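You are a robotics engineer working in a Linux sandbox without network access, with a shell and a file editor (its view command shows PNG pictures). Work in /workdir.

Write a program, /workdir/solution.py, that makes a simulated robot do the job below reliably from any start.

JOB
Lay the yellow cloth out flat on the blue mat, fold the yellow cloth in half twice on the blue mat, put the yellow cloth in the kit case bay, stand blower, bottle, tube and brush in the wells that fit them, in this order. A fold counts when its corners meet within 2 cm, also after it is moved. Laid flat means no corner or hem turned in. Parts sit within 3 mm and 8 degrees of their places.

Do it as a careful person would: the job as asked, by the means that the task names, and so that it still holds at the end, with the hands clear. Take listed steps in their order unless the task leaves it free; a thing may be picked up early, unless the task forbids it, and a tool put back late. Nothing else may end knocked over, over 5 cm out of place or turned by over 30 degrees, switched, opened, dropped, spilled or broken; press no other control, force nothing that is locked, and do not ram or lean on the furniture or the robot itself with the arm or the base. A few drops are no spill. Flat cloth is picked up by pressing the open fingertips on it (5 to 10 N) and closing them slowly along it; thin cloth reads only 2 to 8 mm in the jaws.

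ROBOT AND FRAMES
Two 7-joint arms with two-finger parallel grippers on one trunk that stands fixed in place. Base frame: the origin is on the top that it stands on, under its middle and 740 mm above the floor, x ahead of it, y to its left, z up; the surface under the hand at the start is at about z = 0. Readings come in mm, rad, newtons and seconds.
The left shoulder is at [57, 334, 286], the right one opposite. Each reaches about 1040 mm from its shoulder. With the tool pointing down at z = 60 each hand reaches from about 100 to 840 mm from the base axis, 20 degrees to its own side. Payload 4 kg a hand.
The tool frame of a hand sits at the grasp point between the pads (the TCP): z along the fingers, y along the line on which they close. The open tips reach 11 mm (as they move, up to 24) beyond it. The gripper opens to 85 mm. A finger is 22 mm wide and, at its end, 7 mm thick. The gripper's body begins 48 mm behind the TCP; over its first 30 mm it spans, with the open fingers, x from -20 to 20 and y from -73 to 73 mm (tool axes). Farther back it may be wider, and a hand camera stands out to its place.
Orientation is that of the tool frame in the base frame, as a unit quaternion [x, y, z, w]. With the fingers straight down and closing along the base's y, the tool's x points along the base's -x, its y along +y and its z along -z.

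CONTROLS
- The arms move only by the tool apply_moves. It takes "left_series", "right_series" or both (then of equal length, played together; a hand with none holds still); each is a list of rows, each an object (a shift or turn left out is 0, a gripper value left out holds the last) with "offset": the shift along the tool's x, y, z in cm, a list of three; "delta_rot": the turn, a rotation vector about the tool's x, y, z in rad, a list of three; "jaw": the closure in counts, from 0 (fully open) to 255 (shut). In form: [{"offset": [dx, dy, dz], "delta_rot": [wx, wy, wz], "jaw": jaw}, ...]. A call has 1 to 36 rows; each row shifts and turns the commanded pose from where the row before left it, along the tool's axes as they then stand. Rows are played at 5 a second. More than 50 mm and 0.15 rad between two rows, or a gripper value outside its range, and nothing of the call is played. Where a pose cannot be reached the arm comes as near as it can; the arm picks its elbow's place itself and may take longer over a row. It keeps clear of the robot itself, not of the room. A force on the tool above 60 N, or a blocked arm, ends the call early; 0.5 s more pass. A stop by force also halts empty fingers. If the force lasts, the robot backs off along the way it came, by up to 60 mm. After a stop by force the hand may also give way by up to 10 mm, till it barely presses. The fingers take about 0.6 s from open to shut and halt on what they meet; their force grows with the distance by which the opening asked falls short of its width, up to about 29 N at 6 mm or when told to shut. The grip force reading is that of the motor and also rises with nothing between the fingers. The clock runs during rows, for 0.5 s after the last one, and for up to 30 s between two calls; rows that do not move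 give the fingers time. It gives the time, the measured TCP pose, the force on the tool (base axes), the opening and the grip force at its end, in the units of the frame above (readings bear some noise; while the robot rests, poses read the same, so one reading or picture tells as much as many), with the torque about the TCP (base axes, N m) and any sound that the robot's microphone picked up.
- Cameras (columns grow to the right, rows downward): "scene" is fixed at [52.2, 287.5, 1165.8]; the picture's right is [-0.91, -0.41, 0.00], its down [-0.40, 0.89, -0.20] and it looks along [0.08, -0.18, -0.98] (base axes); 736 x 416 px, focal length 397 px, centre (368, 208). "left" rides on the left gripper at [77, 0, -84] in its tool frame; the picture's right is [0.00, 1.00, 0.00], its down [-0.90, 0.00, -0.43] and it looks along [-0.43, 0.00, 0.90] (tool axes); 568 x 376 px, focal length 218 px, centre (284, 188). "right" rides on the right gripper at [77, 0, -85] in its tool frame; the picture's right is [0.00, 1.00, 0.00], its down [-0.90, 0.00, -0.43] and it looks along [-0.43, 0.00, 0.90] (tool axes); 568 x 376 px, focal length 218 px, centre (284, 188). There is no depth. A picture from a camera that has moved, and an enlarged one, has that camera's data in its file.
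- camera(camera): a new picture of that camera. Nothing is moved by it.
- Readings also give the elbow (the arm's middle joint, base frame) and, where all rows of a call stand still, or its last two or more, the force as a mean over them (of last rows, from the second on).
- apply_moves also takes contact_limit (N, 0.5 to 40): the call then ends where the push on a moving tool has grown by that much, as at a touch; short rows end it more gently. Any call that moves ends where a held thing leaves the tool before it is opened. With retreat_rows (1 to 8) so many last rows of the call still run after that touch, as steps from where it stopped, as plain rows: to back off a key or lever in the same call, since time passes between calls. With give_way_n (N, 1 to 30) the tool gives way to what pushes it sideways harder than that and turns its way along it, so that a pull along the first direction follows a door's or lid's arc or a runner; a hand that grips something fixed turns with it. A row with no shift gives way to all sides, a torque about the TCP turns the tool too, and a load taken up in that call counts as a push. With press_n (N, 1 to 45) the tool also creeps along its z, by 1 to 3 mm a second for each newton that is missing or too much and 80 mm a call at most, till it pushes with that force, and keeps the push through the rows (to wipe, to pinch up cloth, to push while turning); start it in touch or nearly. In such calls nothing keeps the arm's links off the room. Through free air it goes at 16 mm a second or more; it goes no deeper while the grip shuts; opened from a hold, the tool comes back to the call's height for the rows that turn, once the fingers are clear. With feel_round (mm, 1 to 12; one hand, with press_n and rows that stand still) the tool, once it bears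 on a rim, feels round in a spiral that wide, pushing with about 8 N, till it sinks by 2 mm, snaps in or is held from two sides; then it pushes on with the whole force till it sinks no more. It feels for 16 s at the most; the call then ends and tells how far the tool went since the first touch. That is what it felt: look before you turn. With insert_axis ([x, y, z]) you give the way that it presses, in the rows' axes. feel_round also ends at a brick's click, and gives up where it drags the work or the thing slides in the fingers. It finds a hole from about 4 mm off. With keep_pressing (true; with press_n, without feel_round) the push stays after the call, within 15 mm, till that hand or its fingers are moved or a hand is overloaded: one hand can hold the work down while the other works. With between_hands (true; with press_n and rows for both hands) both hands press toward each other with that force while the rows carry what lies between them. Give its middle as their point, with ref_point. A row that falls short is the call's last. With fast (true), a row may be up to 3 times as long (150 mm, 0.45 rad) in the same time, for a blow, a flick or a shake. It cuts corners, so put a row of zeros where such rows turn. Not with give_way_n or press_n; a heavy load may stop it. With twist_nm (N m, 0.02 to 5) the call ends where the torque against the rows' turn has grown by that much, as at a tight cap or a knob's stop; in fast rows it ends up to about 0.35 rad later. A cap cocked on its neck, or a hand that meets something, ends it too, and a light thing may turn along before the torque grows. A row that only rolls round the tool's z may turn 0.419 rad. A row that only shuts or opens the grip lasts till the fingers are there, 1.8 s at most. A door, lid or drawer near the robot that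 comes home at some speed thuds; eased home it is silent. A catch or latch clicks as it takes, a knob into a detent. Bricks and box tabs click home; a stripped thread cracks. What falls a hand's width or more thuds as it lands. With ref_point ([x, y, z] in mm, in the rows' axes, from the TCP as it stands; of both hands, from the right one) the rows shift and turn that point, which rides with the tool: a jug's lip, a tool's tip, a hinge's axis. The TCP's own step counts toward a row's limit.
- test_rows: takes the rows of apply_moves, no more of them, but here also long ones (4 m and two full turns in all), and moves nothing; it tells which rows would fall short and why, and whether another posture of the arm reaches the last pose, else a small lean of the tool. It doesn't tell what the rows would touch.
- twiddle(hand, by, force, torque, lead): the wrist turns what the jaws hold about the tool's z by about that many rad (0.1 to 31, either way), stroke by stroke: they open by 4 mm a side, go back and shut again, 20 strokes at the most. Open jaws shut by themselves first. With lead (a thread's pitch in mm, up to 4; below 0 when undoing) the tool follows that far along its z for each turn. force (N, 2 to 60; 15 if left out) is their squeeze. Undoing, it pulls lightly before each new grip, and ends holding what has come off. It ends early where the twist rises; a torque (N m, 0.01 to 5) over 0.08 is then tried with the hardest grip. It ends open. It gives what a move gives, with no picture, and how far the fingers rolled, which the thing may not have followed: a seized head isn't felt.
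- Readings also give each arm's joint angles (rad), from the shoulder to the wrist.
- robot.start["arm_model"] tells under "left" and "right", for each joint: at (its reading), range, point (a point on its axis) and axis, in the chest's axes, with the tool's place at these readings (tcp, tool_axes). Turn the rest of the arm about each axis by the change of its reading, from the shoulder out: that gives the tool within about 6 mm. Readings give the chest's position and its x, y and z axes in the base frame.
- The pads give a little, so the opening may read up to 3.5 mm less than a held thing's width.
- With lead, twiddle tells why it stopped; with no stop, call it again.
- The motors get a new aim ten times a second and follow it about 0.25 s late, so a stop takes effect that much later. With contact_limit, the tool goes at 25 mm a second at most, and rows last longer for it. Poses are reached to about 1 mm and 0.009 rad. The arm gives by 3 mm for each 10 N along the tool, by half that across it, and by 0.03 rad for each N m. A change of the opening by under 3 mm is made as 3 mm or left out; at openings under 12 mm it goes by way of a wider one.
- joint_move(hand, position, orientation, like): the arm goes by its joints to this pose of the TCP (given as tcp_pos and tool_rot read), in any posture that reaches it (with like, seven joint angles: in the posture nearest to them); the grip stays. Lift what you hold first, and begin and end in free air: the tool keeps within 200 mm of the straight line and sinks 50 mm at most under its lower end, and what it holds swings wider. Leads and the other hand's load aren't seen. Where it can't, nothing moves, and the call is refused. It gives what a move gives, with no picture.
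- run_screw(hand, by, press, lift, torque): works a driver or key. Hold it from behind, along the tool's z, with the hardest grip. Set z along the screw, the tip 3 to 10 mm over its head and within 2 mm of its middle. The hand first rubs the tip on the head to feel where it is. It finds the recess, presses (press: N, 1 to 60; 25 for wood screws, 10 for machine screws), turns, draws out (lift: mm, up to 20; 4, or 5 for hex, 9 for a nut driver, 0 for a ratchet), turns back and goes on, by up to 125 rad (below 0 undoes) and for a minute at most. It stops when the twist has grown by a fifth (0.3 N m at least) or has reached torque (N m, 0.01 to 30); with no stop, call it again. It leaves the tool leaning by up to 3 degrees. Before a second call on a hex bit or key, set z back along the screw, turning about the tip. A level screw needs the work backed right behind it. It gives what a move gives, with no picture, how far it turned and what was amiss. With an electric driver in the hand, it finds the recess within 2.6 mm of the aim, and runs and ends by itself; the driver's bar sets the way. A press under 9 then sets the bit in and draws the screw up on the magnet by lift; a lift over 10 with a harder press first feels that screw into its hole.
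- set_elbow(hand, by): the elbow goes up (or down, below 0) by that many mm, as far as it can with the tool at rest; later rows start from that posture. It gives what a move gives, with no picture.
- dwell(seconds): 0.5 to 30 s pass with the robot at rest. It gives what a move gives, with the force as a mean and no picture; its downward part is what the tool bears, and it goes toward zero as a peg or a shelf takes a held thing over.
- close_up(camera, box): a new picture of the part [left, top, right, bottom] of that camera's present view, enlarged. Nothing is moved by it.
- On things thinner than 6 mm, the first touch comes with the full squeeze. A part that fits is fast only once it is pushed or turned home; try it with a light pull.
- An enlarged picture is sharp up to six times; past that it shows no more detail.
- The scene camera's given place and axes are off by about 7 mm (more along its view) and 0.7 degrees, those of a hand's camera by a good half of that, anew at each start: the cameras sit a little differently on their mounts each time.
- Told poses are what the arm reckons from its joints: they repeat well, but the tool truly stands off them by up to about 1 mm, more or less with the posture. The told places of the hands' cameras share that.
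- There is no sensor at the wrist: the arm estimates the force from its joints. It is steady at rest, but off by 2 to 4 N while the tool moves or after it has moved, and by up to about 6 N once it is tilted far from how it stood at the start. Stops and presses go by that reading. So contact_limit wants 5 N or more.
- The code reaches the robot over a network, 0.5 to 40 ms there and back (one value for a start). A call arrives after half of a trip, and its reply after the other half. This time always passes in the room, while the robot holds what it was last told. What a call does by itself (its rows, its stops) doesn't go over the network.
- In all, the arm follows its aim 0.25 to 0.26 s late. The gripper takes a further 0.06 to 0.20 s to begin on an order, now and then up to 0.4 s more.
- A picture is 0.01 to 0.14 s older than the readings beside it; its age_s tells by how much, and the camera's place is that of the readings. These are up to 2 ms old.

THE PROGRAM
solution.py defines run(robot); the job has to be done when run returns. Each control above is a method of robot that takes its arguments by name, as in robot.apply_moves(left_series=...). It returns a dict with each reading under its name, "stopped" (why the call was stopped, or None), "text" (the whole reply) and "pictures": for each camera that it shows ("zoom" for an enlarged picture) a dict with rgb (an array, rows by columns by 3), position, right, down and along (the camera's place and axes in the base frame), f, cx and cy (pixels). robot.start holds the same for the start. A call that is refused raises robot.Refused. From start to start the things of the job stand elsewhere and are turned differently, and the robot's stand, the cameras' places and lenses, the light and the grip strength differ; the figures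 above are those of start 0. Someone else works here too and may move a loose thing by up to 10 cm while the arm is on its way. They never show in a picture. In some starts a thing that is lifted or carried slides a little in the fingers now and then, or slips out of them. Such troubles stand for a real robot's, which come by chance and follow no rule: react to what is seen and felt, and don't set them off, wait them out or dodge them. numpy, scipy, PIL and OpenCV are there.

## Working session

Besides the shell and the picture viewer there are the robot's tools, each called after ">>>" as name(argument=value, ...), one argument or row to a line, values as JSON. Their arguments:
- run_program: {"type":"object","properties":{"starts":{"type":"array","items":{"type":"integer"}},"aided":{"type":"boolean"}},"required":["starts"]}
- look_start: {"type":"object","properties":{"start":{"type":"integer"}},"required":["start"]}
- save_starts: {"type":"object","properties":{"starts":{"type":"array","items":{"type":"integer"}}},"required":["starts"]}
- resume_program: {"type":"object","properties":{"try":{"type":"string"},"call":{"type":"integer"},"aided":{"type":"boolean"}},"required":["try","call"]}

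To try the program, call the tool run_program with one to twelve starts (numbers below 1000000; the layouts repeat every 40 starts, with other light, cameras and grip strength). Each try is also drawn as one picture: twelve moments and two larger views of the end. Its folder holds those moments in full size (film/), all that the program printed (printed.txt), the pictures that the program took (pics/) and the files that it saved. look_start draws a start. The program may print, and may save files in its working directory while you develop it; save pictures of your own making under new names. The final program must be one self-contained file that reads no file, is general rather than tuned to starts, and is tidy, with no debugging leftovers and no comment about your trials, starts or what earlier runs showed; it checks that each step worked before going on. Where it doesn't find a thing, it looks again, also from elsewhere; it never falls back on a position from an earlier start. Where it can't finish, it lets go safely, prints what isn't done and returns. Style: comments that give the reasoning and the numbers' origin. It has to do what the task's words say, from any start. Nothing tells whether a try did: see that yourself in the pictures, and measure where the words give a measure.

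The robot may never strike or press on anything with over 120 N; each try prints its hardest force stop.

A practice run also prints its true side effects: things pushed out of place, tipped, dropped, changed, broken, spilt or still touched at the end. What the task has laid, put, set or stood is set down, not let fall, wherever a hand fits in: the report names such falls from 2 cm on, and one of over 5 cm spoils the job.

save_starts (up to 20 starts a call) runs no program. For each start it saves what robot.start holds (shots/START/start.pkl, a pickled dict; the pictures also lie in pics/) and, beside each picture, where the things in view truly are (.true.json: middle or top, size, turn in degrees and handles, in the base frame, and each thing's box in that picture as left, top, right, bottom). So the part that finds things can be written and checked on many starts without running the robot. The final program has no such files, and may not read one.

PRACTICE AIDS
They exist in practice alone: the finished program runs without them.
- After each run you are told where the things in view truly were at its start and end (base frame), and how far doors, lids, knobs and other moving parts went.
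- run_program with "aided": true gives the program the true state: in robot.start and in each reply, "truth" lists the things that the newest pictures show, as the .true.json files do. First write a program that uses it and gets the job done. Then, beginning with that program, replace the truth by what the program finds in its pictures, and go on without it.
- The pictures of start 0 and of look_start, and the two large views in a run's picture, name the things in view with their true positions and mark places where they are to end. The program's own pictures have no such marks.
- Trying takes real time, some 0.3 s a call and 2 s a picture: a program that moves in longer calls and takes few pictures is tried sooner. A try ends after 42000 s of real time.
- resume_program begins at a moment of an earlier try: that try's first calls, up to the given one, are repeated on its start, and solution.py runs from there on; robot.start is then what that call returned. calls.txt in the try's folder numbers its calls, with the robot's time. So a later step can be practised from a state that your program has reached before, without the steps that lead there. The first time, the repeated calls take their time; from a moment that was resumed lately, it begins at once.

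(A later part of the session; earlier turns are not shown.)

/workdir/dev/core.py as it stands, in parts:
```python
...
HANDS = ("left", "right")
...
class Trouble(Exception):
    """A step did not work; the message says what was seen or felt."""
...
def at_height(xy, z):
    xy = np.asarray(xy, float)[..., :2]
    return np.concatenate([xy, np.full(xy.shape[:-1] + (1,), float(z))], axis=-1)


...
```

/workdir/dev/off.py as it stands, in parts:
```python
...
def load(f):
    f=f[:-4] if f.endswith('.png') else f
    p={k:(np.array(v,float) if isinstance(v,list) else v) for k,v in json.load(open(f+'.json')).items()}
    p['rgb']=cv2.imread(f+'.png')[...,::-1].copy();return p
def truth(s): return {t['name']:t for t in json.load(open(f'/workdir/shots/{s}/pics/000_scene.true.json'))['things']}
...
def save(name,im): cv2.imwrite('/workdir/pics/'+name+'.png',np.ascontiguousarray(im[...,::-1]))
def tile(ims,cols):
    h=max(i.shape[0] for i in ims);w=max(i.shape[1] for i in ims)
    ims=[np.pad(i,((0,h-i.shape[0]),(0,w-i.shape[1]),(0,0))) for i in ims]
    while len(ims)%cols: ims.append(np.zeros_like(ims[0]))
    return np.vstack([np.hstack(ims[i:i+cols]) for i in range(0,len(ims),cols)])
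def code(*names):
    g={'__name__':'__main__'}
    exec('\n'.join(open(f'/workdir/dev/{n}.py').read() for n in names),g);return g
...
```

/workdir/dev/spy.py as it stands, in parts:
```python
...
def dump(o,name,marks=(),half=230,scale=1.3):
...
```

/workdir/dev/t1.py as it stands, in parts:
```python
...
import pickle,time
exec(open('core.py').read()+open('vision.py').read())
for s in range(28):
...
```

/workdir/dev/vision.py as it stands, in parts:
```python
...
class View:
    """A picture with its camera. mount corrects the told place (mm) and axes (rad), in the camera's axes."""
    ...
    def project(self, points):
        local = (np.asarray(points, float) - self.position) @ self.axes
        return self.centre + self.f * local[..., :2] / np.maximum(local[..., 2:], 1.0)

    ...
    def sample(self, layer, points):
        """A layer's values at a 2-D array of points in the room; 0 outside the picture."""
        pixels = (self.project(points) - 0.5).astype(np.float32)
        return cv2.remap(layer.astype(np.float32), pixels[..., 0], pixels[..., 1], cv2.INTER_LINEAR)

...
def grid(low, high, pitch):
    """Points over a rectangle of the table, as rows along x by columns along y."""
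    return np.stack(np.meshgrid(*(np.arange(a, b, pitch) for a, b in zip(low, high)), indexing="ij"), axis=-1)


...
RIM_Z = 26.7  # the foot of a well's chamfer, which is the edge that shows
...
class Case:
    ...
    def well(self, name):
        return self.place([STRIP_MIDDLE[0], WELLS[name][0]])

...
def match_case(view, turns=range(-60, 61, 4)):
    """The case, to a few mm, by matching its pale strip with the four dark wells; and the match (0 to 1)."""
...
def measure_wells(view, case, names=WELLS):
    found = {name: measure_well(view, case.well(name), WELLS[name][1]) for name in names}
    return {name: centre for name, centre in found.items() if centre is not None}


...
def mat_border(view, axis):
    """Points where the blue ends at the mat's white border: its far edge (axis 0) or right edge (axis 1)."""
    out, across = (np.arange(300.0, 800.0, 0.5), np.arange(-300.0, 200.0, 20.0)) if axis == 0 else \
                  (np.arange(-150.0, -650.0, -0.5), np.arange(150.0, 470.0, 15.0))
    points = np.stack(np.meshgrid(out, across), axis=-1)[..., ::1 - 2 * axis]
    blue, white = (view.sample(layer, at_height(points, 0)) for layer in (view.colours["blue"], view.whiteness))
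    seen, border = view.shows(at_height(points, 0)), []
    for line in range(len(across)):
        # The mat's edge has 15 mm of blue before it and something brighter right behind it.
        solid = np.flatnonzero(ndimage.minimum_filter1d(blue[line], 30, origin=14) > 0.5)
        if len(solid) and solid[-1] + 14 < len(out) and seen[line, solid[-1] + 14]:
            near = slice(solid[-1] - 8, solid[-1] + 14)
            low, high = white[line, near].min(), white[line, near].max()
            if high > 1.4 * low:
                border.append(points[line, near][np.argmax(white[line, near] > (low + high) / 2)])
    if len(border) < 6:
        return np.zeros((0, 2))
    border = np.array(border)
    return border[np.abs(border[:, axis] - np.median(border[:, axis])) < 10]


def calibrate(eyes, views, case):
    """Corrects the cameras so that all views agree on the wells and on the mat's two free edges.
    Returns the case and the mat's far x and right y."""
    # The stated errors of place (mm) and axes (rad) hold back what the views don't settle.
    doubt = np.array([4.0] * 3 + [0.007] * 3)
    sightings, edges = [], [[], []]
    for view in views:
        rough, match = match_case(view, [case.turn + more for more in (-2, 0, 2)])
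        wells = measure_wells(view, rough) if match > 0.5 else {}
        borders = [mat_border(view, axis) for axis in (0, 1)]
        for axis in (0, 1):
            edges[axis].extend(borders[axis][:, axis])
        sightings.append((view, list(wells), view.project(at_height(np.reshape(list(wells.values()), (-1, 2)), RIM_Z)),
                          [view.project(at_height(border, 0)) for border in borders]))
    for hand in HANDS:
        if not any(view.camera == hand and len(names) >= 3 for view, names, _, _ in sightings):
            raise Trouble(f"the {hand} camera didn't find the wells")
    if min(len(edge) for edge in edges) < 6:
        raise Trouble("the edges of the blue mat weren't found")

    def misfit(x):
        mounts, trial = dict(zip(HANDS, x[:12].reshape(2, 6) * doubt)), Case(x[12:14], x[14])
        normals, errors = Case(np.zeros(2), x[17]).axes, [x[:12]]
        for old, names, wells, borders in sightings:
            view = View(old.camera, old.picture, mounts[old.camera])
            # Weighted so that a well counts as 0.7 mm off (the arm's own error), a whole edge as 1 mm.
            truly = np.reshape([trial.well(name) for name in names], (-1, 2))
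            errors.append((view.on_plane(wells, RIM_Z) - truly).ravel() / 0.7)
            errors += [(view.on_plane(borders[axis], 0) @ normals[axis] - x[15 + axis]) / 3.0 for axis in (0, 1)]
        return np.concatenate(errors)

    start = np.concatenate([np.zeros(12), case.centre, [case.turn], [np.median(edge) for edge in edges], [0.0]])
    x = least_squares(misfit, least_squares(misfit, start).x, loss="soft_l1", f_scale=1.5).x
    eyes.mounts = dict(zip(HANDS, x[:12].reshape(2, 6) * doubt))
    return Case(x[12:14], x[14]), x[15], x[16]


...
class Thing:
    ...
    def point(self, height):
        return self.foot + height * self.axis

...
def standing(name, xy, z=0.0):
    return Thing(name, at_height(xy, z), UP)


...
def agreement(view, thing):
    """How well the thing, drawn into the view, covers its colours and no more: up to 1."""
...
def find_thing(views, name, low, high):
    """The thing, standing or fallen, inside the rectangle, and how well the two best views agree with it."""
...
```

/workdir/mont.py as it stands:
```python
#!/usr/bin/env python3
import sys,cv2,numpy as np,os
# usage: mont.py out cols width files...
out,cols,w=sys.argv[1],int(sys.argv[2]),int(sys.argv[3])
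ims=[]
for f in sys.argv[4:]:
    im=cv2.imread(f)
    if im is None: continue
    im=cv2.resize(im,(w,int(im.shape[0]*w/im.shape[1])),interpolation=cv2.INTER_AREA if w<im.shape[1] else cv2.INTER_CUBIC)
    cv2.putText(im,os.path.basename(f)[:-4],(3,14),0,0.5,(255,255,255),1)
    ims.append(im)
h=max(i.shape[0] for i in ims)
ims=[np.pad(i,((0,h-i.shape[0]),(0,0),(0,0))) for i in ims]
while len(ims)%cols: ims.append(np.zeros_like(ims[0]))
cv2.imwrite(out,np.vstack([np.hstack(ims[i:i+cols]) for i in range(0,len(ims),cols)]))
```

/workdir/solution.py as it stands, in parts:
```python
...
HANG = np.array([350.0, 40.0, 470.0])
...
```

View /workdir/pics/a.png

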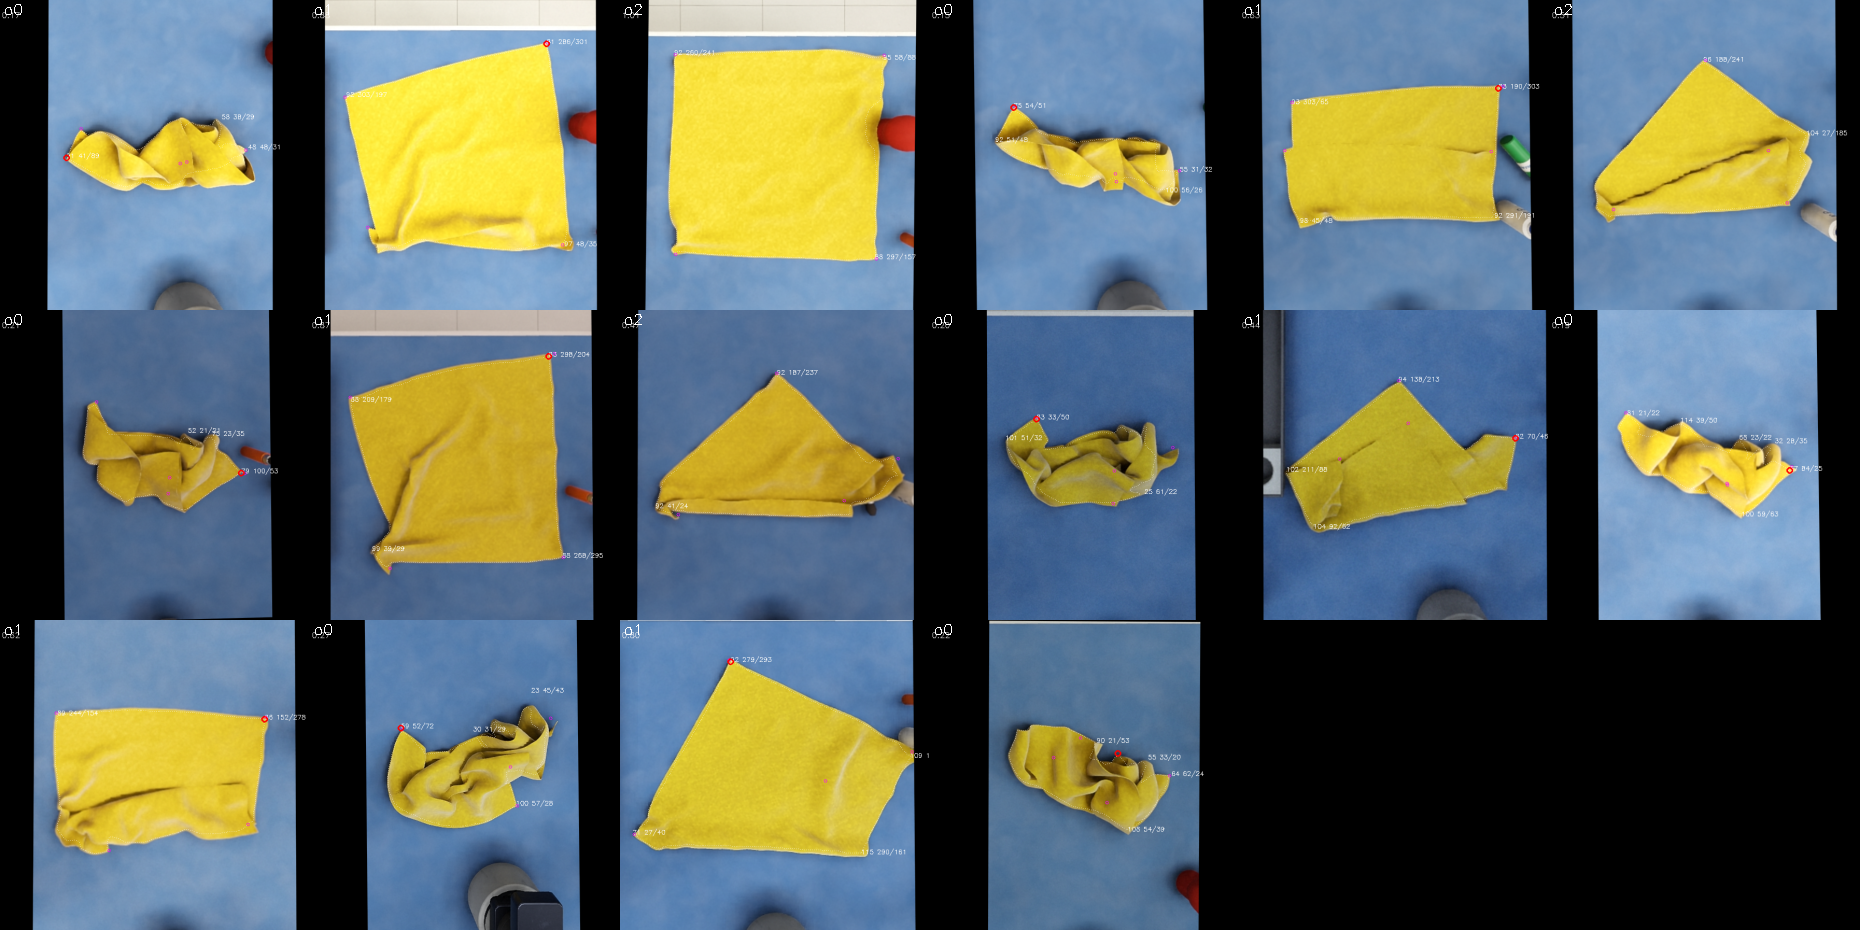

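View /workdir/pics/b.png

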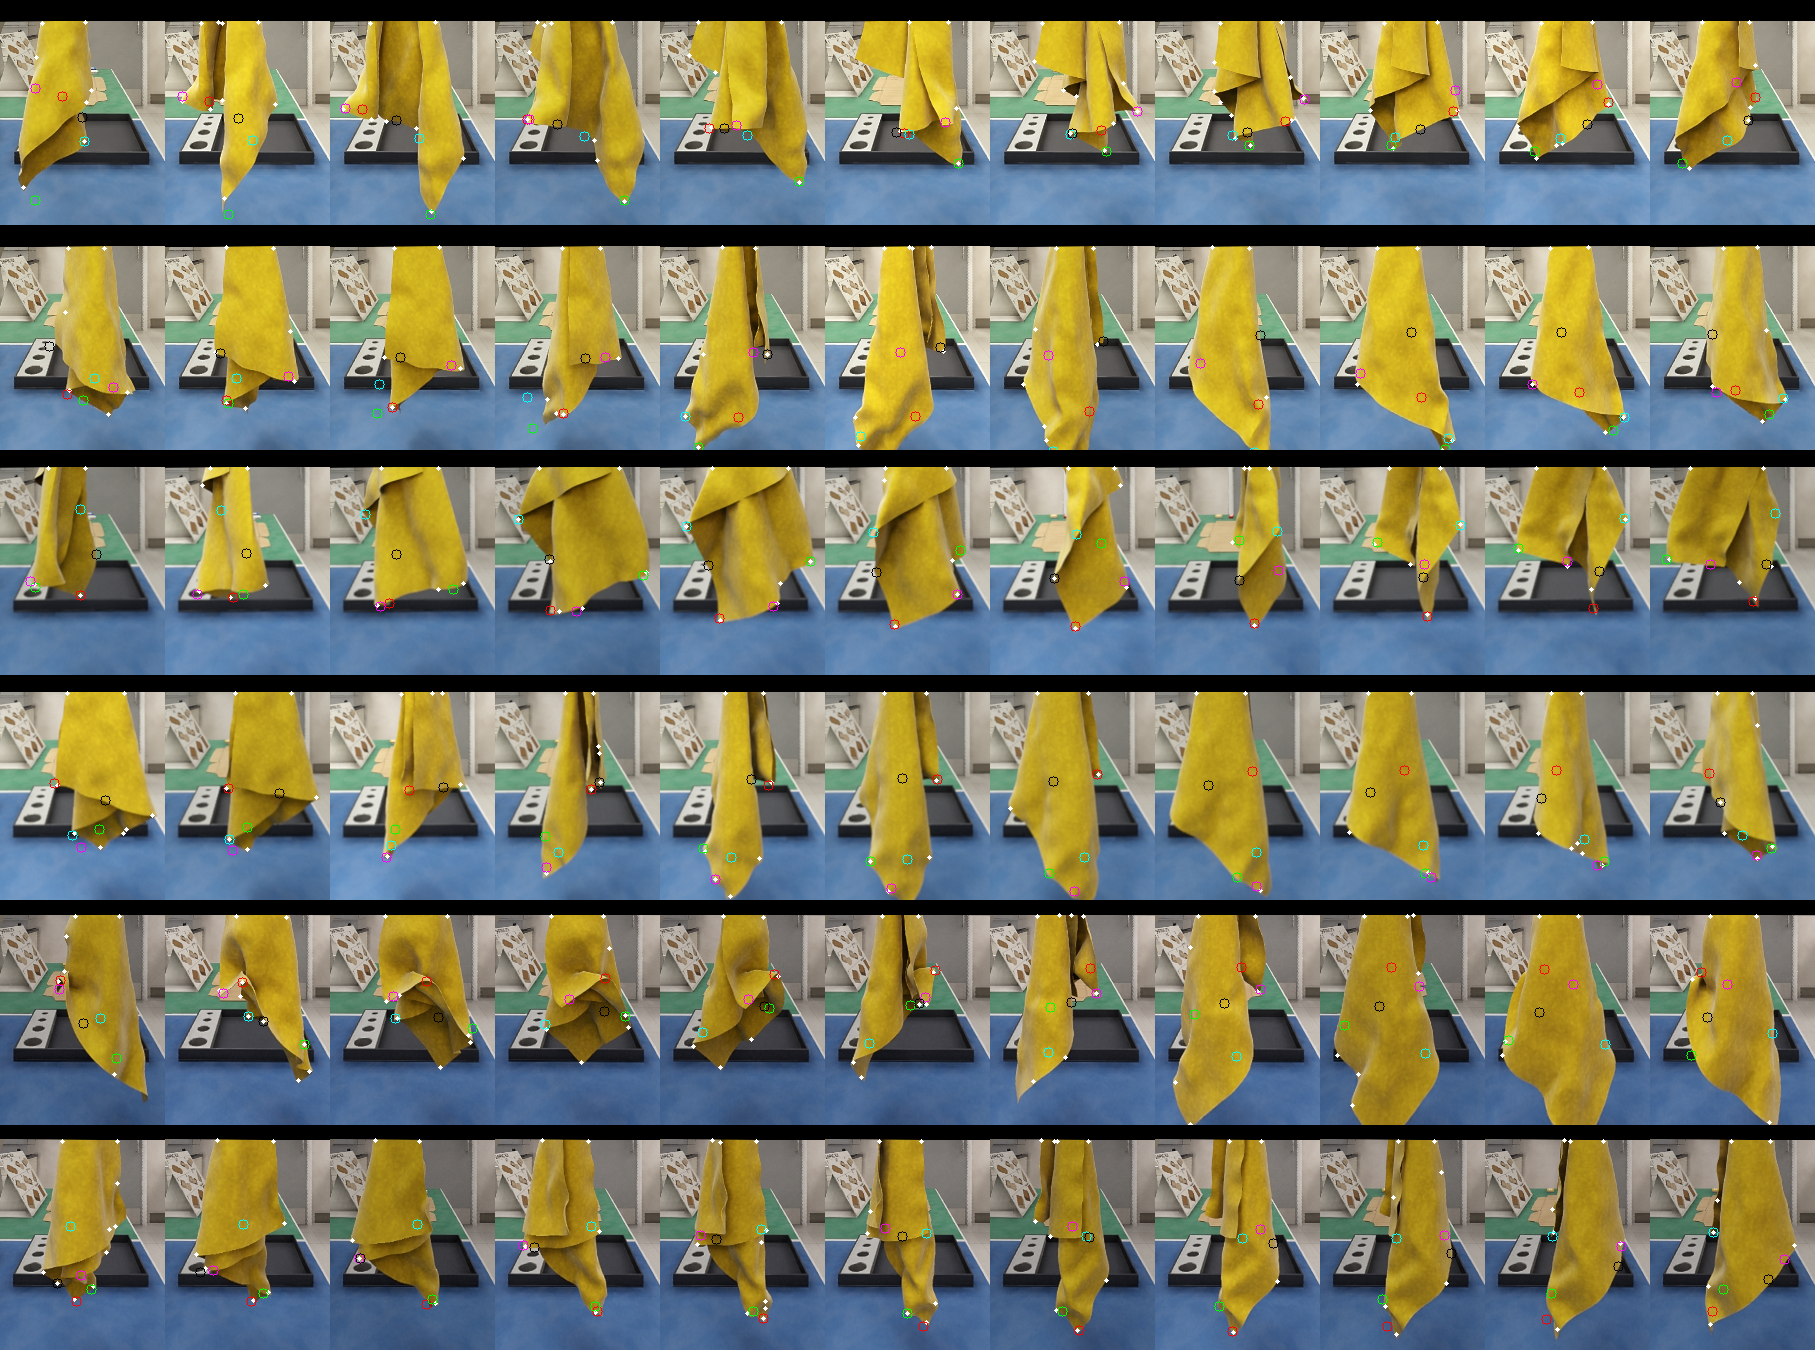

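```bash
cd /workdir
cat dev/t2.py; ls runs/009_start0/pics | grep png | tr '\n' ' '; cat runs/009_start0/solution.py | tail -32; python3 - <<'E'
import json,numpy as np
R=[]
for s in range(28):
    T={t['name']:t for t in json.load(open(f'/workdir/shots/{s}/pics/000_scene.true.json'))['things']}
    if 'kit case' not in T: continue
    c=T['kit case']['centre']
    print(s,int(c[0]),int(c[1]),[(int(T[n]['centre'][0]),int(T[n]['centre'][1])) if n in T else None for n in('air blower','lens fluid bottle','swab tube','lens brush','yellow cloth')])
E
```

```text
from off import *
import pickle,types
G=code('core','vision','outline');globals().update({k:v for k,v in G.items() if not k.startswith('__')})
ims=[];M={}
for s in[0,2,5,7,8,11,12,15,16,17,18,21]:
    P=[load(f) for f in sorted(glob.glob(f'../runs/009_start{s}/pics/*.png'))][3:]
    P=[p for p in P if p['position'][2]<900]
    names='LRLRLLRLLRRRRRLLRR';assert len(P)==len(names)
    V=[View(dict(L='left',R='right')[n],p,np.zeros(6)) for n,p in zip(names,P)]
    case,m=max((match_case(v) for v in V[:2]),key=lambda r:r[1])
    e=types.SimpleNamespace();case,far,right=calibrate(e,V[:14],case);T=truth(s)
    print(s,round(m,2),np.round(case.centre-T['kit case']['centre'][:2],1),round(case.turn,2),round(far-case.centre[0],1),round(right-case.centre[1],1),{c:np.round(m*[1,1,1,1e3,1e3,1e3]).astype(int).tolist() for c,m in e.mounts.items()})
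    V=[View(v.camera,v.picture,e.mounts[v.camera]) for v in V];M[s]=(e.mounts,case.centre,far,right)
    o=Outline([V[14],V[16]],(40,-300),(560,300))
    im,px=draw_outline(G,o,150,1.5)
    for c in T['yellow cloth']['own_corners']: cv2.circle(im,px(np.array(c[:2])),3,(255,0,255),1)
    ims.append(im)
pickle.dump(M,open('m009.pkl','wb'))
save('a',tile(ims,4))
000_left.png 000_right.png 000_scene.png 002_left.png 003_right.png 004_scene.png 005_zoom.png 006_zoom.png 007_zoom.png 009_zoom.png 010_left.png 011_right.png 014_zoom.png 015_left.png 016_right.png 019_zoom.png 020_right.png 022_zoom.png 023_right.png 026_zoom.png 027_zoom.png 028_zoom.png 029_zoom.png 030_zoom.png 031_zoom.png         s.clock=r.get('clock',s.clock)
    def __getattr__(s,k):
        f=getattr(s._r,k)
        def g(**kw):
            s.n+=1
            r=f(**kw);s.note(r)
            if k in('apply_moves','dwell','joint_move','set_elbow'):
                extra=[l[:150] for l in r['text'].split('\n') if not l.startswith(('left_','right_','chest','clock','left joints','right joints')) and 'changed by as much' not in l and 'stops so far' not in l]
                if extra: print(f"[#{s.n} {s.clock:.0f}s]",extra)
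            return r
        return g
    def cloth(s):
        t=s.truth.get('yellow cloth')
        return '' if t is None else f"{np.array(t['own_corners']).astype(int).tolist()} top {t['top_z']:.0f} open {t['lies_open']}".replace(', ',',')
    def corners(s): return np.array(s.truth['yellow cloth']['own_corners'])
def log(*a): print(f'#{SPY.n} {SPY.clock:.0f}s',*a)
def R0(x,d=0): return str(np.round(np.array(x,float),d).tolist() if d else np.round(np.array(x,float)).astype(int).tolist()).replace(' ','')


def run(robot):
    r=Spy(robot);s=Site(r);T=dict(r.truth)
    t0=time.process_time()
    s.survey()
    log('case err',R0(s.case.centre-T['kit case']['centre'][:2],1),round(s.case.turn,2),'far',round(s.far-s.case.centre[0],1),'right',round(s.right-s.case.centre[1],1),'cpu',round(time.process_time()-t0))
    print({c:R0(m*[1,1,1,1e3,1e3,1e3]) for c,m in s.eyes.mounts.items()})
    s.arms.settle(Step({'right':s.lookout(420,0)['right']}),Step(s.lookout(420,0)))
    for c in s.eyes.mounts:
        s.eyes.look(c,box_round(np.array(T['yellow cloth']['centre']),170,0,60))
        s.eyes.look(c,box_round(np.array([260,s.case.centre[1]-540]),np.array([240,190]),0,100))
    print(os.getcwd(),os.path.exists('/workdir/dev/core.py'))


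0 345 360 [(400, -134), (97, -131), (237, -161), (224, -102), (319, 46)]
1 345 360 [(396, -29), (80, -216), (363, -270), (250, -196), (298, 83)]
2 295 310 [(396, -251), (412, -384), (46, -131), (201, -206), (273, 1)]
3 345 360 [(189, -106), (280, -133), (252, -305), (285, -212), (255, 40)]
4 345 360 [(192, -271), (250, -170), (285, -221), (298, -118), (285, 27)]
5 295 310 [(339, -102), (426, -239), (268, -306), (169, -170), (264, -15)]
6 345 360 [(221, -201), (385, -224), (321, -176), (290, -248), (315, 42)]
7 295 310 [(186, -356), (274, -254), (152, -164), (120, -238), (151, 13)]
8 345 260 [(402, -325), (351, -184), (226, -263), (249, -305), (318, -51)]
9 345 360 [(147, -138), (365, -323), (263, -244), (350, -198), (304, 16)]
10 345 360 [(162, -264), (440, -172), (395, -12), (320, -190), (242, 54)]
11 345 260 [(179, -324), (153, -167), (273, -245), (294, -288), (256, -31)]
12 345 260 [(448, -372), (440, -241), (317, -394), (173, -206), (307, -77)]
13 345 360 [(351, -286), (360, -63), (306, -160), (364, -167), (311, 38)]
14 345 360 [(390, -135), (441, -220), (324, -277), (232, -165), (241, 30)]
15 345 310 [(366, -163), (155, -372), (341, -233), (176, -283), (261, 12)]
16 345 360 [(405, -76), (302, -304), (462, -177), (226, -180), (251, -16)]
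17 345 360 [(470, -317), (387, -142), (456, -153), (312, -110), (261, 60)]
18 295 360 [(220, -304), (309, -195), (293, -273), (365, -194), (199, 33)]
19 345 360 [(385, -205), (161, -302), (178, -149), (298, -253), (232, 46)]
20 345 360 [(337, -204), (212, -262), (339, -299), (266, -268), (283, 7)]
21 345 260 [(319, -237), (469, -228), (407, -295), (143, -298), (268, -26)]
22 345 360 [(314, -291), (206, -138), (307, -122), (395, -195), (237, 47)]
23 345 360 [(329, -312), (451, -257), (206, -109), (369, -95), (217, 57)]
24 345 360 [(369, -62), (335, -170), (443, -147), (232, -169), (247, 79)]
25 345 360 [(356, -86), (457, -267), (340, -320), (267, -98), (232, 78)]
26 345 360 [(145, -74), (437, -289), (402, -96), (404, -241), (216, 67)]
27 345 310 [(406, -284), (338, -305), (239, -149), (404, -186), (326, -29)]
```

```bash
cd /workdir; tail -3 runs/015_start19/calls.txt | cut -c1-600; ls runs/015_start19/film; python3 mont.py pics/a.png 3 620 runs/015_start19/film/$(ls runs/015_start19/film | tail -1) runs/015_start19/o0.png runs/015_start6/o0.png; grep -n "test_rows" runs/015_start19/calls.txt | tail -2 | cut -c1-400
```

```text
32 24.1 s apply_moves
33 24.1 s test_rows
34 26.5 s apply_moves
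00_0s.png
01_0s.png
02_5s.png
03_5s.png
04_12s.png
05_12s.png
06_19s.png
07_19s.png
08_26s.png
09_26s.png
10_26s.png
11_26s.png
31:31 21.9 s test_rows
33:33 24.1 s test_rows
```

View /workdir/pics/a.png

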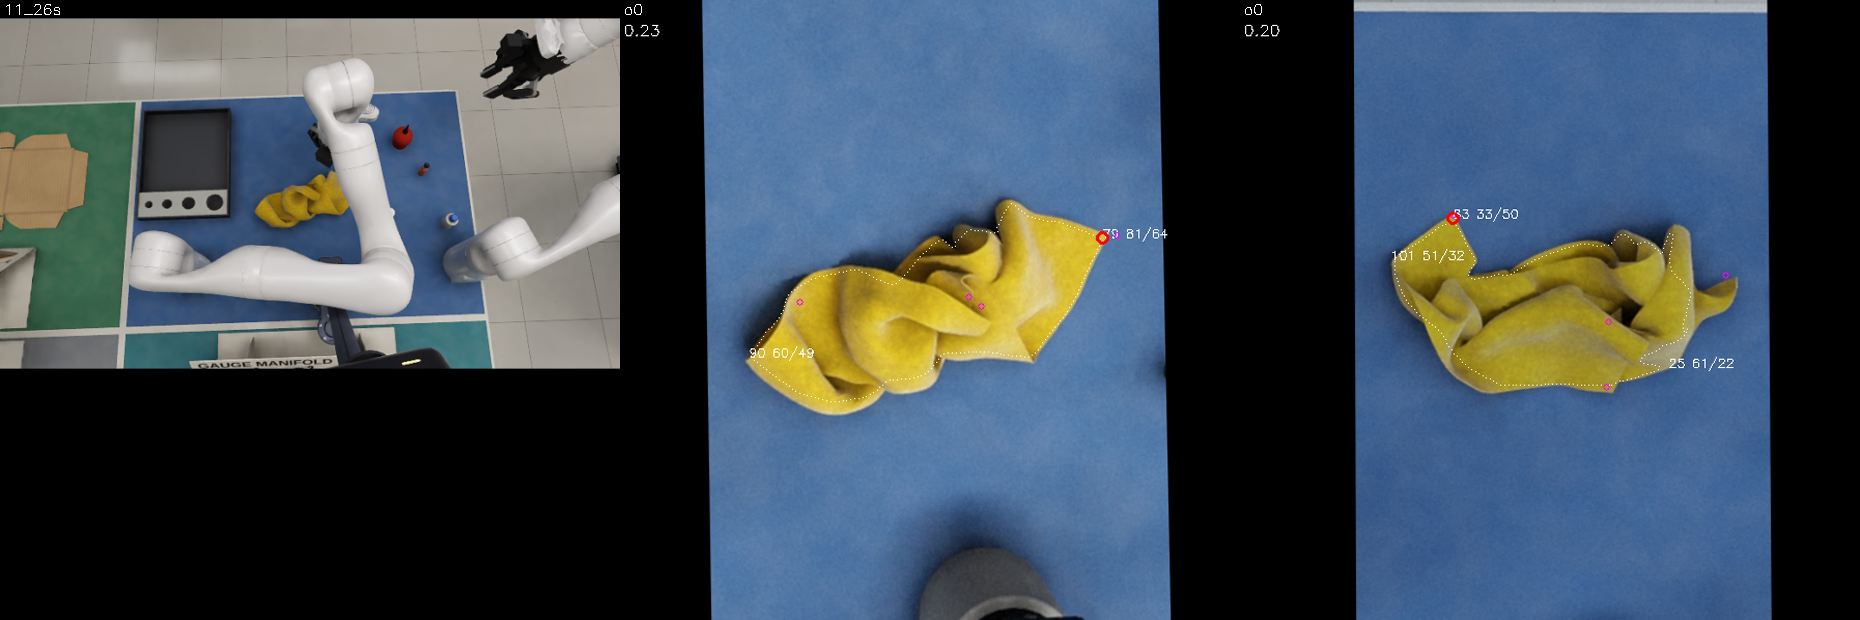

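```bash
cd /workdir/dev; python3 - <<'E'
from off import *
import pickle,os
G=code('core','vision','outline');globals().update({k:v for k,v in G.items() if not k.startswith('__')})
for f in sorted(glob.glob('state/*'),key=os.path.getmtime):
    m,c,far,right=pickle.load(open(f,'rb'));print(f,np.round(c[0],1),round(c[1],2),round(far-c[0][0],1),round(right-c[0][1],1),{k:np.round(v*[1,1,1,1e3,1e3,1e3]).astype(int).tolist() for k,v in m.items()})
ims=[]
for r in('013','015'):
    L=pickle.load(open(f'../runs/{r}_start19/o0.pkl','rb'));T=L[-1];V=[View(*x) for x in L[:-1]]
    c=np.array(T['own_corners'][0]);print(T['own_corners'])
    for v in V:
        pts=grid(c[:2]-50,c[:2]+50,.5)[::-1,::-1];im=np.dstack([v.sample(v.picture['rgb'][...,k],at_height(pts,1)) for k in range(3)]).astype(np.uint8).copy();cv2.circle(im,(100,100),3,(255,0,255),1);ims.append(im)
save('a',tile(ims,8))
E
```

```text
state/1182.200.pkl [295.6 361. ] -0.07 186.3 -732.2 {'left': [-3, -2, 3, -5, 2, -5], 'right': [5, 0, -2, 2, -7, 13]}
state/1102.000.pkl [346.  361.5] 0.39 185.2 -733.2 {'left': [-3, -4, -2, -14, 3, -10], 'right': [-1, 1, -3, 4, -9, -13]}
state/1265.800.pkl [345.5 359.9] -0.01 186.1 -731.3 {'left': [-2, -2, -5, -1, 2, 5], 'right': [2, 2, 4, 7, 3, -3]}
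state/978.300.pkl [346.7 359.3] -0.06 183.6 -733.1 {'left': [3, -4, 4, 4, 4, 1], 'right': [2, 1, -5, -6, -8, 2]}
state/1357.400.pkl [345.5 360.2] -0.01 186.4 -733.6 {'left': [-1, 0, -2, 1, -5, 3], 'right': [-1, -2, 1, -3, -8, 0]}
state/1243.000.pkl [345.8 360. ] -0.2 184.3 -731.5 {'left': [3, 2, 0, -2, 11, 2], 'right': [4, -1, 6, 0, -9, 4]}
state/1050.900.pkl [346.  360.8] 0.39 184.6 -736.7 {'left': [-3, 1, -5, -14, 9, -3], 'right': [5, -4, -4, 1, -11, -3]}
state/1133.100.pkl [344.2 360.4] 1.0 184.3 -738.5 {'left': [-1, -11, 9, -26, 8, -13], 'right': [-2, 0, -5, -3, 3, -22]}
[[283.0, -97.0, 1.0], [231.0, 4.0, 1.0], [234.0, 138.0, 1.0], [238.0, 13.0, 49.0]]
[[283.0, -97.0, 1.0], [231.0, 4.0, 1.0], [234.0, 138.0, 1.0], [238.0, 13.0, 49.0]]
```

View /workdir/pics/a.png

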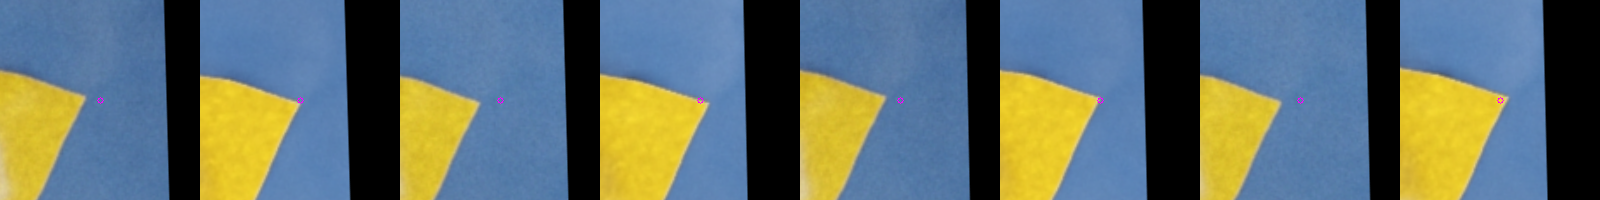

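```bash
cd /workdir/dev; ls ../runs/015_start19/pics | grep png | tr '\n' ' '; cat > t6.py <<'E'
from off import *
import pickle,types,sys
G=code('core','vision','outline');globals().update({k:v for k,v in G.items() if not k.startswith('__')})
def survey_views(run):
    P=[load(f) for f in sorted(glob.glob(f'../runs/{run}/pics/*.png'))][3:]
    P=[p for p in P if p['position'][2]<900][:14]
    return [View(dict(L='left',R='right')[n],p,np.zeros(6)) for n,p in zip('LRLRLLRLLRRRRR',P)]
if __name__=='__main__':
  run=sys.argv[1];V=survey_views(run);T=truth(run.split('start')[1])
  case,m=max((match_case(v) for v in V[:2]),key=lambda r:r[1])
  e=types.SimpleNamespace();case,far,right=calibrate(e,V,case);tc=Case(np.array(T['kit case']['centre'][:2]),0)
  for v0 in V:
    for v in(v0,View(v0.camera,v0.picture,e.mounts[v0.camera])):
      rough,match=match_case(v,[-2,0,2]);w=measure_wells(v,rough) if match>.5 else {}
      b=[mat_border(v,a) for a in(0,1)]
      print(v.camera[0],round(v.f),v.picture.get('age_s'),[np.round(c-tc.well(n),1).tolist() for n,c in w.items()][::3],[(len(x),np.percentile(x[:,a]-(tc.centre+[186,-732])[a],[0,50,100]).round().tolist()) if len(x) else '' for a,x in enumerate(b)],end='  ->  ')
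    print()
E
python3 t6.py 015_start19
```

```text
000_left.png 000_right.png 000_scene.png 003_left.png 004_right.png 005_zoom.png 006_zoom.png 009_zoom.png 010_left.png 011_right.png 013_zoom.png 014_left.png 015_right.png 018_zoom.png 019_right.png 021_zoom.png 022_right.png 026_left.png 027_right.png 028_zoom.png 029_zoom.png 032_zoom.png 033_zoom.png l 218 0.05 [[-1.0, 0.4], [-0.2, 3.1]] [(25, [0.0, 1.0, 2.0]), (2, [-57.0, -57.0, -56.0])]  ->  l 218 0.05 [[0.2, -1.9], [-2.5, -1.1]] [(25, [-1.0, 0.0, 0.0]), '']  ->  
r 218 0.039 [] [(25, [-4.0, -3.0, -2.0]), (3, [-213.0, -212.0, -212.0])]  ->  r 218 0.039 [] [(25, [-5.0, -0.0, 4.0]), '']  ->  
l 660 0.054 [[-0.9, 0.5], [0.1, 2.7]] ['', '']  ->  l 660 0.054 [[0.3, -1.8], [-2.2, -1.4]] ['', '']  ->  
r 787 0.042 [] ['', '']  ->  r 787 0.042 [] ['', '']  ->  
l 399 0.028 [[-0.8, -0.4], [-0.1, 2.3]] ['', '']  ->  l 399 0.028 [[0.4, 0.6], [-1.8, -2.0]] ['', '']  ->  
l 218 0.048 [[-0.8, -0.5], [-0.4, 2.6]] [(8, [4.0, 4.0, 4.0]), '']  ->  l 218 0.048 [[0.3, 0.6], [-2.1, -1.7]] [(7, [-8.0, -7.0, -6.0]), '']  ->  
r 218 0.037 [] [(22, [-2.0, -1.0, 0.0]), (22, [5.0, 6.0, 6.0])]  ->  r 218 0.037 [] [(22, [-6.0, -2.0, 3.0]), (22, [-3.0, 0.0, 4.0])]  ->  
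l 758 0.042 [[-2.6, -1.0], [-2.0, 1.4]] ['', '']  ->  l 758 0.042 [[0.2, -0.8], [-1.5, -2.0]] ['', '']  ->  
l 218 0.029 [[-2.3, -1.2], [-2.4, 1.2]] ['', '']  ->  l 218 0.029 [[0.4, -1.0], [-2.0, -2.2]] ['', '']  ->  
r 218 0.041 [] [(25, [-2.0, -2.0, -1.0]), '']  ->  r 218 0.041 [] [(25, [-8.0, -2.0, 4.0]), (5, [-256.0, -250.0, -248.0])]  ->  
r 381 0.039 [[1.9, 0.3], [1.8, -2.3]] ['', '']  ->  r 381 0.039 [[1.6, -1.8], [-2.1, -2.0]] ['', '']  ->  
r 218 0.026 [[1.8, 0.4], [1.8, -2.4]] ['', '']  ->  r 218 0.026 [[1.5, -1.8], [-2.1, -2.0]] ['', '']  ->  
r 447 0.023 [[2.1, 0.7], [1.8, -1.4]] ['', '']  ->  r 447 0.023 [[0.9, -2.0], [-3.1, -1.5]] ['', '']  ->  
r 218 0.033 [[2.0, 0.5], [1.7, -1.4]] [(9, [-164.0, -159.0, -150.0]), '']  ->  r 218 0.033 [[0.9, -2.2], [-3.1, -1.6]] ['', '']  ->  
```

```bash
cd /workdir/dev; python3 - <<'E'
s=open('vision.py').read()
s=s.replace('''    if len(border) < 6:
        return np.zeros((0, 2))
    border = np.array(border)
    return border[np.abs(border[:, axis] - np.median(border[:, axis])) < 10]
''','''    return np.reshape(border, (-1, 2))
''')
a=s.index("    sightings, edges = [], [[], []]");b=s.index("    for hand in HANDS:\n        if not any(view.camera")
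s=s[:a]+'''    borders = [[mat_border(view, axis) for axis in (0, 1)] for view in views]
    edges = []
    for axis in (0, 1):
        # Things that stand before an edge give stray points; the edge is where most points agree.
        places = np.concatenate([pair[axis][:, axis] for pair in borders])
        backing = np.sum(np.abs(places[:, None] - places) < 6, axis=1)
        if backing.max(initial=0) < 8:
            raise Trouble("the edges of the blue mat weren't found")
        edges.append(places[np.argmax(backing)])
    sightings = []
    for view, pair in zip(views, borders):
        rough, match = match_case(view, [case.turn + more for more in (-2, 0, 2)])
        wells = measure_wells(view, rough) if match > 0.5 else {}
        pair = [pair[axis][np.abs(pair[axis][:, axis] - edges[axis]) < 14] for axis in (0, 1)]
        sightings.append((view, list(wells), view.project(at_height(np.reshape(list(wells.values()), (-1, 2)), RIM_Z)),
                          [view.project(at_height(border, 0)) for border in pair]))
'''+s[b:]
s=s.replace('''    if min(len(edge) for edge in edges) < 6:
        raise Trouble("the edges of the blue mat weren't found")
''','')
s=s.replace("[np.median(edge) for edge in edges]","edges").replace('loss="soft_l1", f_scale=1.5','loss="cauchy", f_scale=1.5')
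open('vision.py','w').write(s)
E
cat > t7.py <<'E'
from t6 import *
M={}
for run in sorted(glob.glob('../runs/009_*')+glob.glob('../runs/015_*')):
    run=run[8:];V=survey_views(run);T=truth(run.split('start')[1])
    case,m=max((match_case(v) for v in V[:2]),key=lambda r:r[1])
    e=types.SimpleNamespace();case,far,right=calibrate(e,V,case);M[run]=(e.mounts,case.centre,far,right)
    print(run,np.round(case.centre-T['kit case']['centre'][:2],1),round(case.turn,2),round(far-case.centre[0],1),round(right-case.centre[1],1),[np.round(m*[1,1,1,1e3,1e3,1e3]).astype(int).tolist() for c,m in e.mounts.items()])
pickle.dump(M,open('mounts.pkl','wb'))
E
python3 t7.py | tr -d ' ' | sed 's/\]/] /g'
```

```text
009_start0[-0.2-0.1] 0.16187.0-733.2[[-3,0,7,-3,2,0] ,[-2,-2,1,3,0,-1] ] 
009_start11[0.90.2] 0.1185.8-731.9[[6,1,-5,-1,-1,-7] ,[-1,3,0,0,-2,-1] ] 
009_start12[1.0.9] 0.09187.2-733.0[[-5,1,1,-5,1,-2] ,[1,-3,1,2,3,-4] ] 
009_start15[0.7-0.6] 0.12186.6-732.0[[-1,-5,-1,0,5,-1] ,[-1,1,-9,-1,0,-1] ] 
009_start16[1.2-0.6] 0.08186.5-730.4[[-2,-2,0,1,8,5] ,[3,1,1,-3,1,-3] ] 
009_start17[0.2-0.1] 0.01186.3-731.3[[1,-1,-1,-2,4,-2] ,[6,0,7,-1,-2,4] ] 
009_start18[0.61.] -0.11186.4-732.3[[-3,-1,3,-3,2,-6] ,[5,0,-2,1,-5,13] ] 
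009_start2[0.10.9] 0.14186.8-732.5[[2,-4,-1,-3,3,5] ,[1,-3,-6,-1,2,-1] ] 
009_start21[-0.80.5] 0.15186.5-732.5[[-2,4,-6,-2,2,-4] ,[-2,-1,4,-3,2,-5] ] 
009_start5[0.41.8] -0.06185.7-731.1[[-3,3,-4,4,1,-6] ,[3,1,-1,-7,-1,7] ] 
009_start7[0.31.8] -0.03186.5-733.7[[1,1,-4,8,1,-8] ,[0,-2,1,-1,-5,5] ] 
009_start8[1.30.9] -0.03186.0-732.5[[1,0,-1,-7,0,-7] ,[-1,3,-4,5,7,-3] ] 
015_start14[0.5-0.1] -0.01186.1-731.3[[-2,-2,-5,-1,2,5] ,[2,2,4,7,3,-3] ] 
015_start18[0.61.] -0.07186.5-732.5[[-3,-1,2,-4,1,-5] ,[5,0,-2,2,-6,13] ] 
015_start19[-0.6-0.3] -0.02185.8-730.9[[0,-4,5,-6,1,-2] ,[-2,-3,-5,-9,0,1] ] 
015_start20[0.60.1] -0.11185.4-730.9[[3,1,-1,-5,10,0] ,[1,-1,6,1,2,5] ] 
015_start22[1.1.3] 0.08185.7-731.5[[-2,-1,-4,-6,-2,-6] ,[-2,1,-3,2,-7,-7] ] 
015_start4[1.0.5] 0.0186.2-731.9[[-1,5,-8,-4,2,1] ,[1,-4,-4,2,0,5] ] 
015_start6[1.4-0.6] -0.02185.2-730.9[[4,-4,2,4,1,0] ,[-2,2,-5,-6,5,4] ] 
015_start9[0.40.4] 0.03186.5-732.7[[-2,-1,-2,1,-5,2] ,[0,-2,0,-3,-12,-1] ] 
```

```bash
cd /workdir/dev; cat > t8.py <<'E'
from t6 import *
import time
M=pickle.load(open('mounts.pkl','rb'));N=dict(blower='air blower',bottle='lens fluid bottle',tube='swab tube',brush='lens brush');ims=[]
for run in sorted(glob.glob('../runs/009_*')):
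    run=run[8:];T=truth(run.split('start')[1]);m,c,far,right=M[run]
    P=[load(f) for f in sorted(glob.glob(f'../runs/{run}/pics/*.png'))]
    V=[View('left',P[-3],m['left']),View('right',P[-1],m['right'])];out=[];t0=time.time()
    im=[v.picture['rgb'].copy() for v in V]
    for n in N:
        t,sc=find_thing(V,n,(0,right),(far,c[1]-130))
        if t is None: out.append('none');continue
        out.append(f"{np.linalg.norm(t.foot[:2]-T[N[n]]['centre'][:2]):.0f}{'' if t.upright else 'L'} {sc:.2f} ("+' '.join(f"{agreement(v,standing(n,T[N[n]]['centre'])):.2f}" for v in V)+')')
        for v,i in zip(V,im): cv2.line(i,*[tuple(v.project(t.point(z)).astype(int).tolist()) for z in(0,t.height)],(255,0,255),1)
    print(run[4:],' | '.join(out),round(time.time()-t0,1));ims+=im
save('a',cv2.resize(tile(ims[:12],4),None,fx=.8,fy=.8))
E
python3 t8.py
```

```text
start0 5 0.77 (0.71 0.68) | 5 0.86 (0.73 0.70) | 5 0.76 (0.63 0.62) | 6 0.42 (0.26 0.38) 0.2
start11 3 0.43 (0.78 0.04) | 5 0.72 (0.71 0.47) | 2 0.81 (0.79 0.81) | 1 0.43 (0.28 0.51) 0.3
start12 16 0.46 (0.13 0.49) | 11 0.75 (0.53 0.54) | 474 0.95 (0.59 0.32) | 7 0.31 (0.20 0.05) 0.3
start15 7 0.73 (0.72 0.63) | 490L 0.77 (0.54 0.49) | 4 0.63 (0.66 0.51) | 9 0.47 (0.32 0.15) 0.4
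start16 5 0.67 (0.78 0.40) | 244L 0.86 (0.56 0.28) | 15 0.55 (0.53 0.20) | 6 0.31 (0.52 -0.00) 0.5
start17 4 0.66 (0.76 0.45) | 423L 0.94 (0.61 0.46) | 452 0.80 (0.73 0.10) | 18 0.30 (0.35 -0.01) 0.4
start18 6 0.53 (0.64 0.27) | 316L 0.89 (0.56 0.42) | 381 0.78 (0.69 0.00) | 23 0.29 (0.28 0.00) 0.4
start2 5 0.76 (0.78 0.61) | 540L 0.82 (0.43 0.50) | 133 0.97 (0.72 0.61) | 9 0.41 (0.47 0.11) 0.3
start21 5 0.88 (0.68 0.87) | 6 0.87 (0.55 0.87) | 4 0.64 (0.27 0.85) | 6 0.63 (0.55 0.51) 0.3
start5 8 0.90 (0.67 0.64) | 7 0.89 (0.63 0.61) | 405 0.97 (0.72 0.49) | 9 0.56 (0.29 0.16) 0.3
start7 1 0.44 (0.88 0.00) | 2 0.72 (0.86 0.48) | 3 0.76 (0.76 0.73) | 4 0.36 (0.59 0.10) 0.3
start8 16 0.48 (0.01 0.55) | 280L 0.82 (0.73 0.25) | 6 0.64 (0.79 0.28) | 8 0.34 (0.42 0.09) 0.5
```

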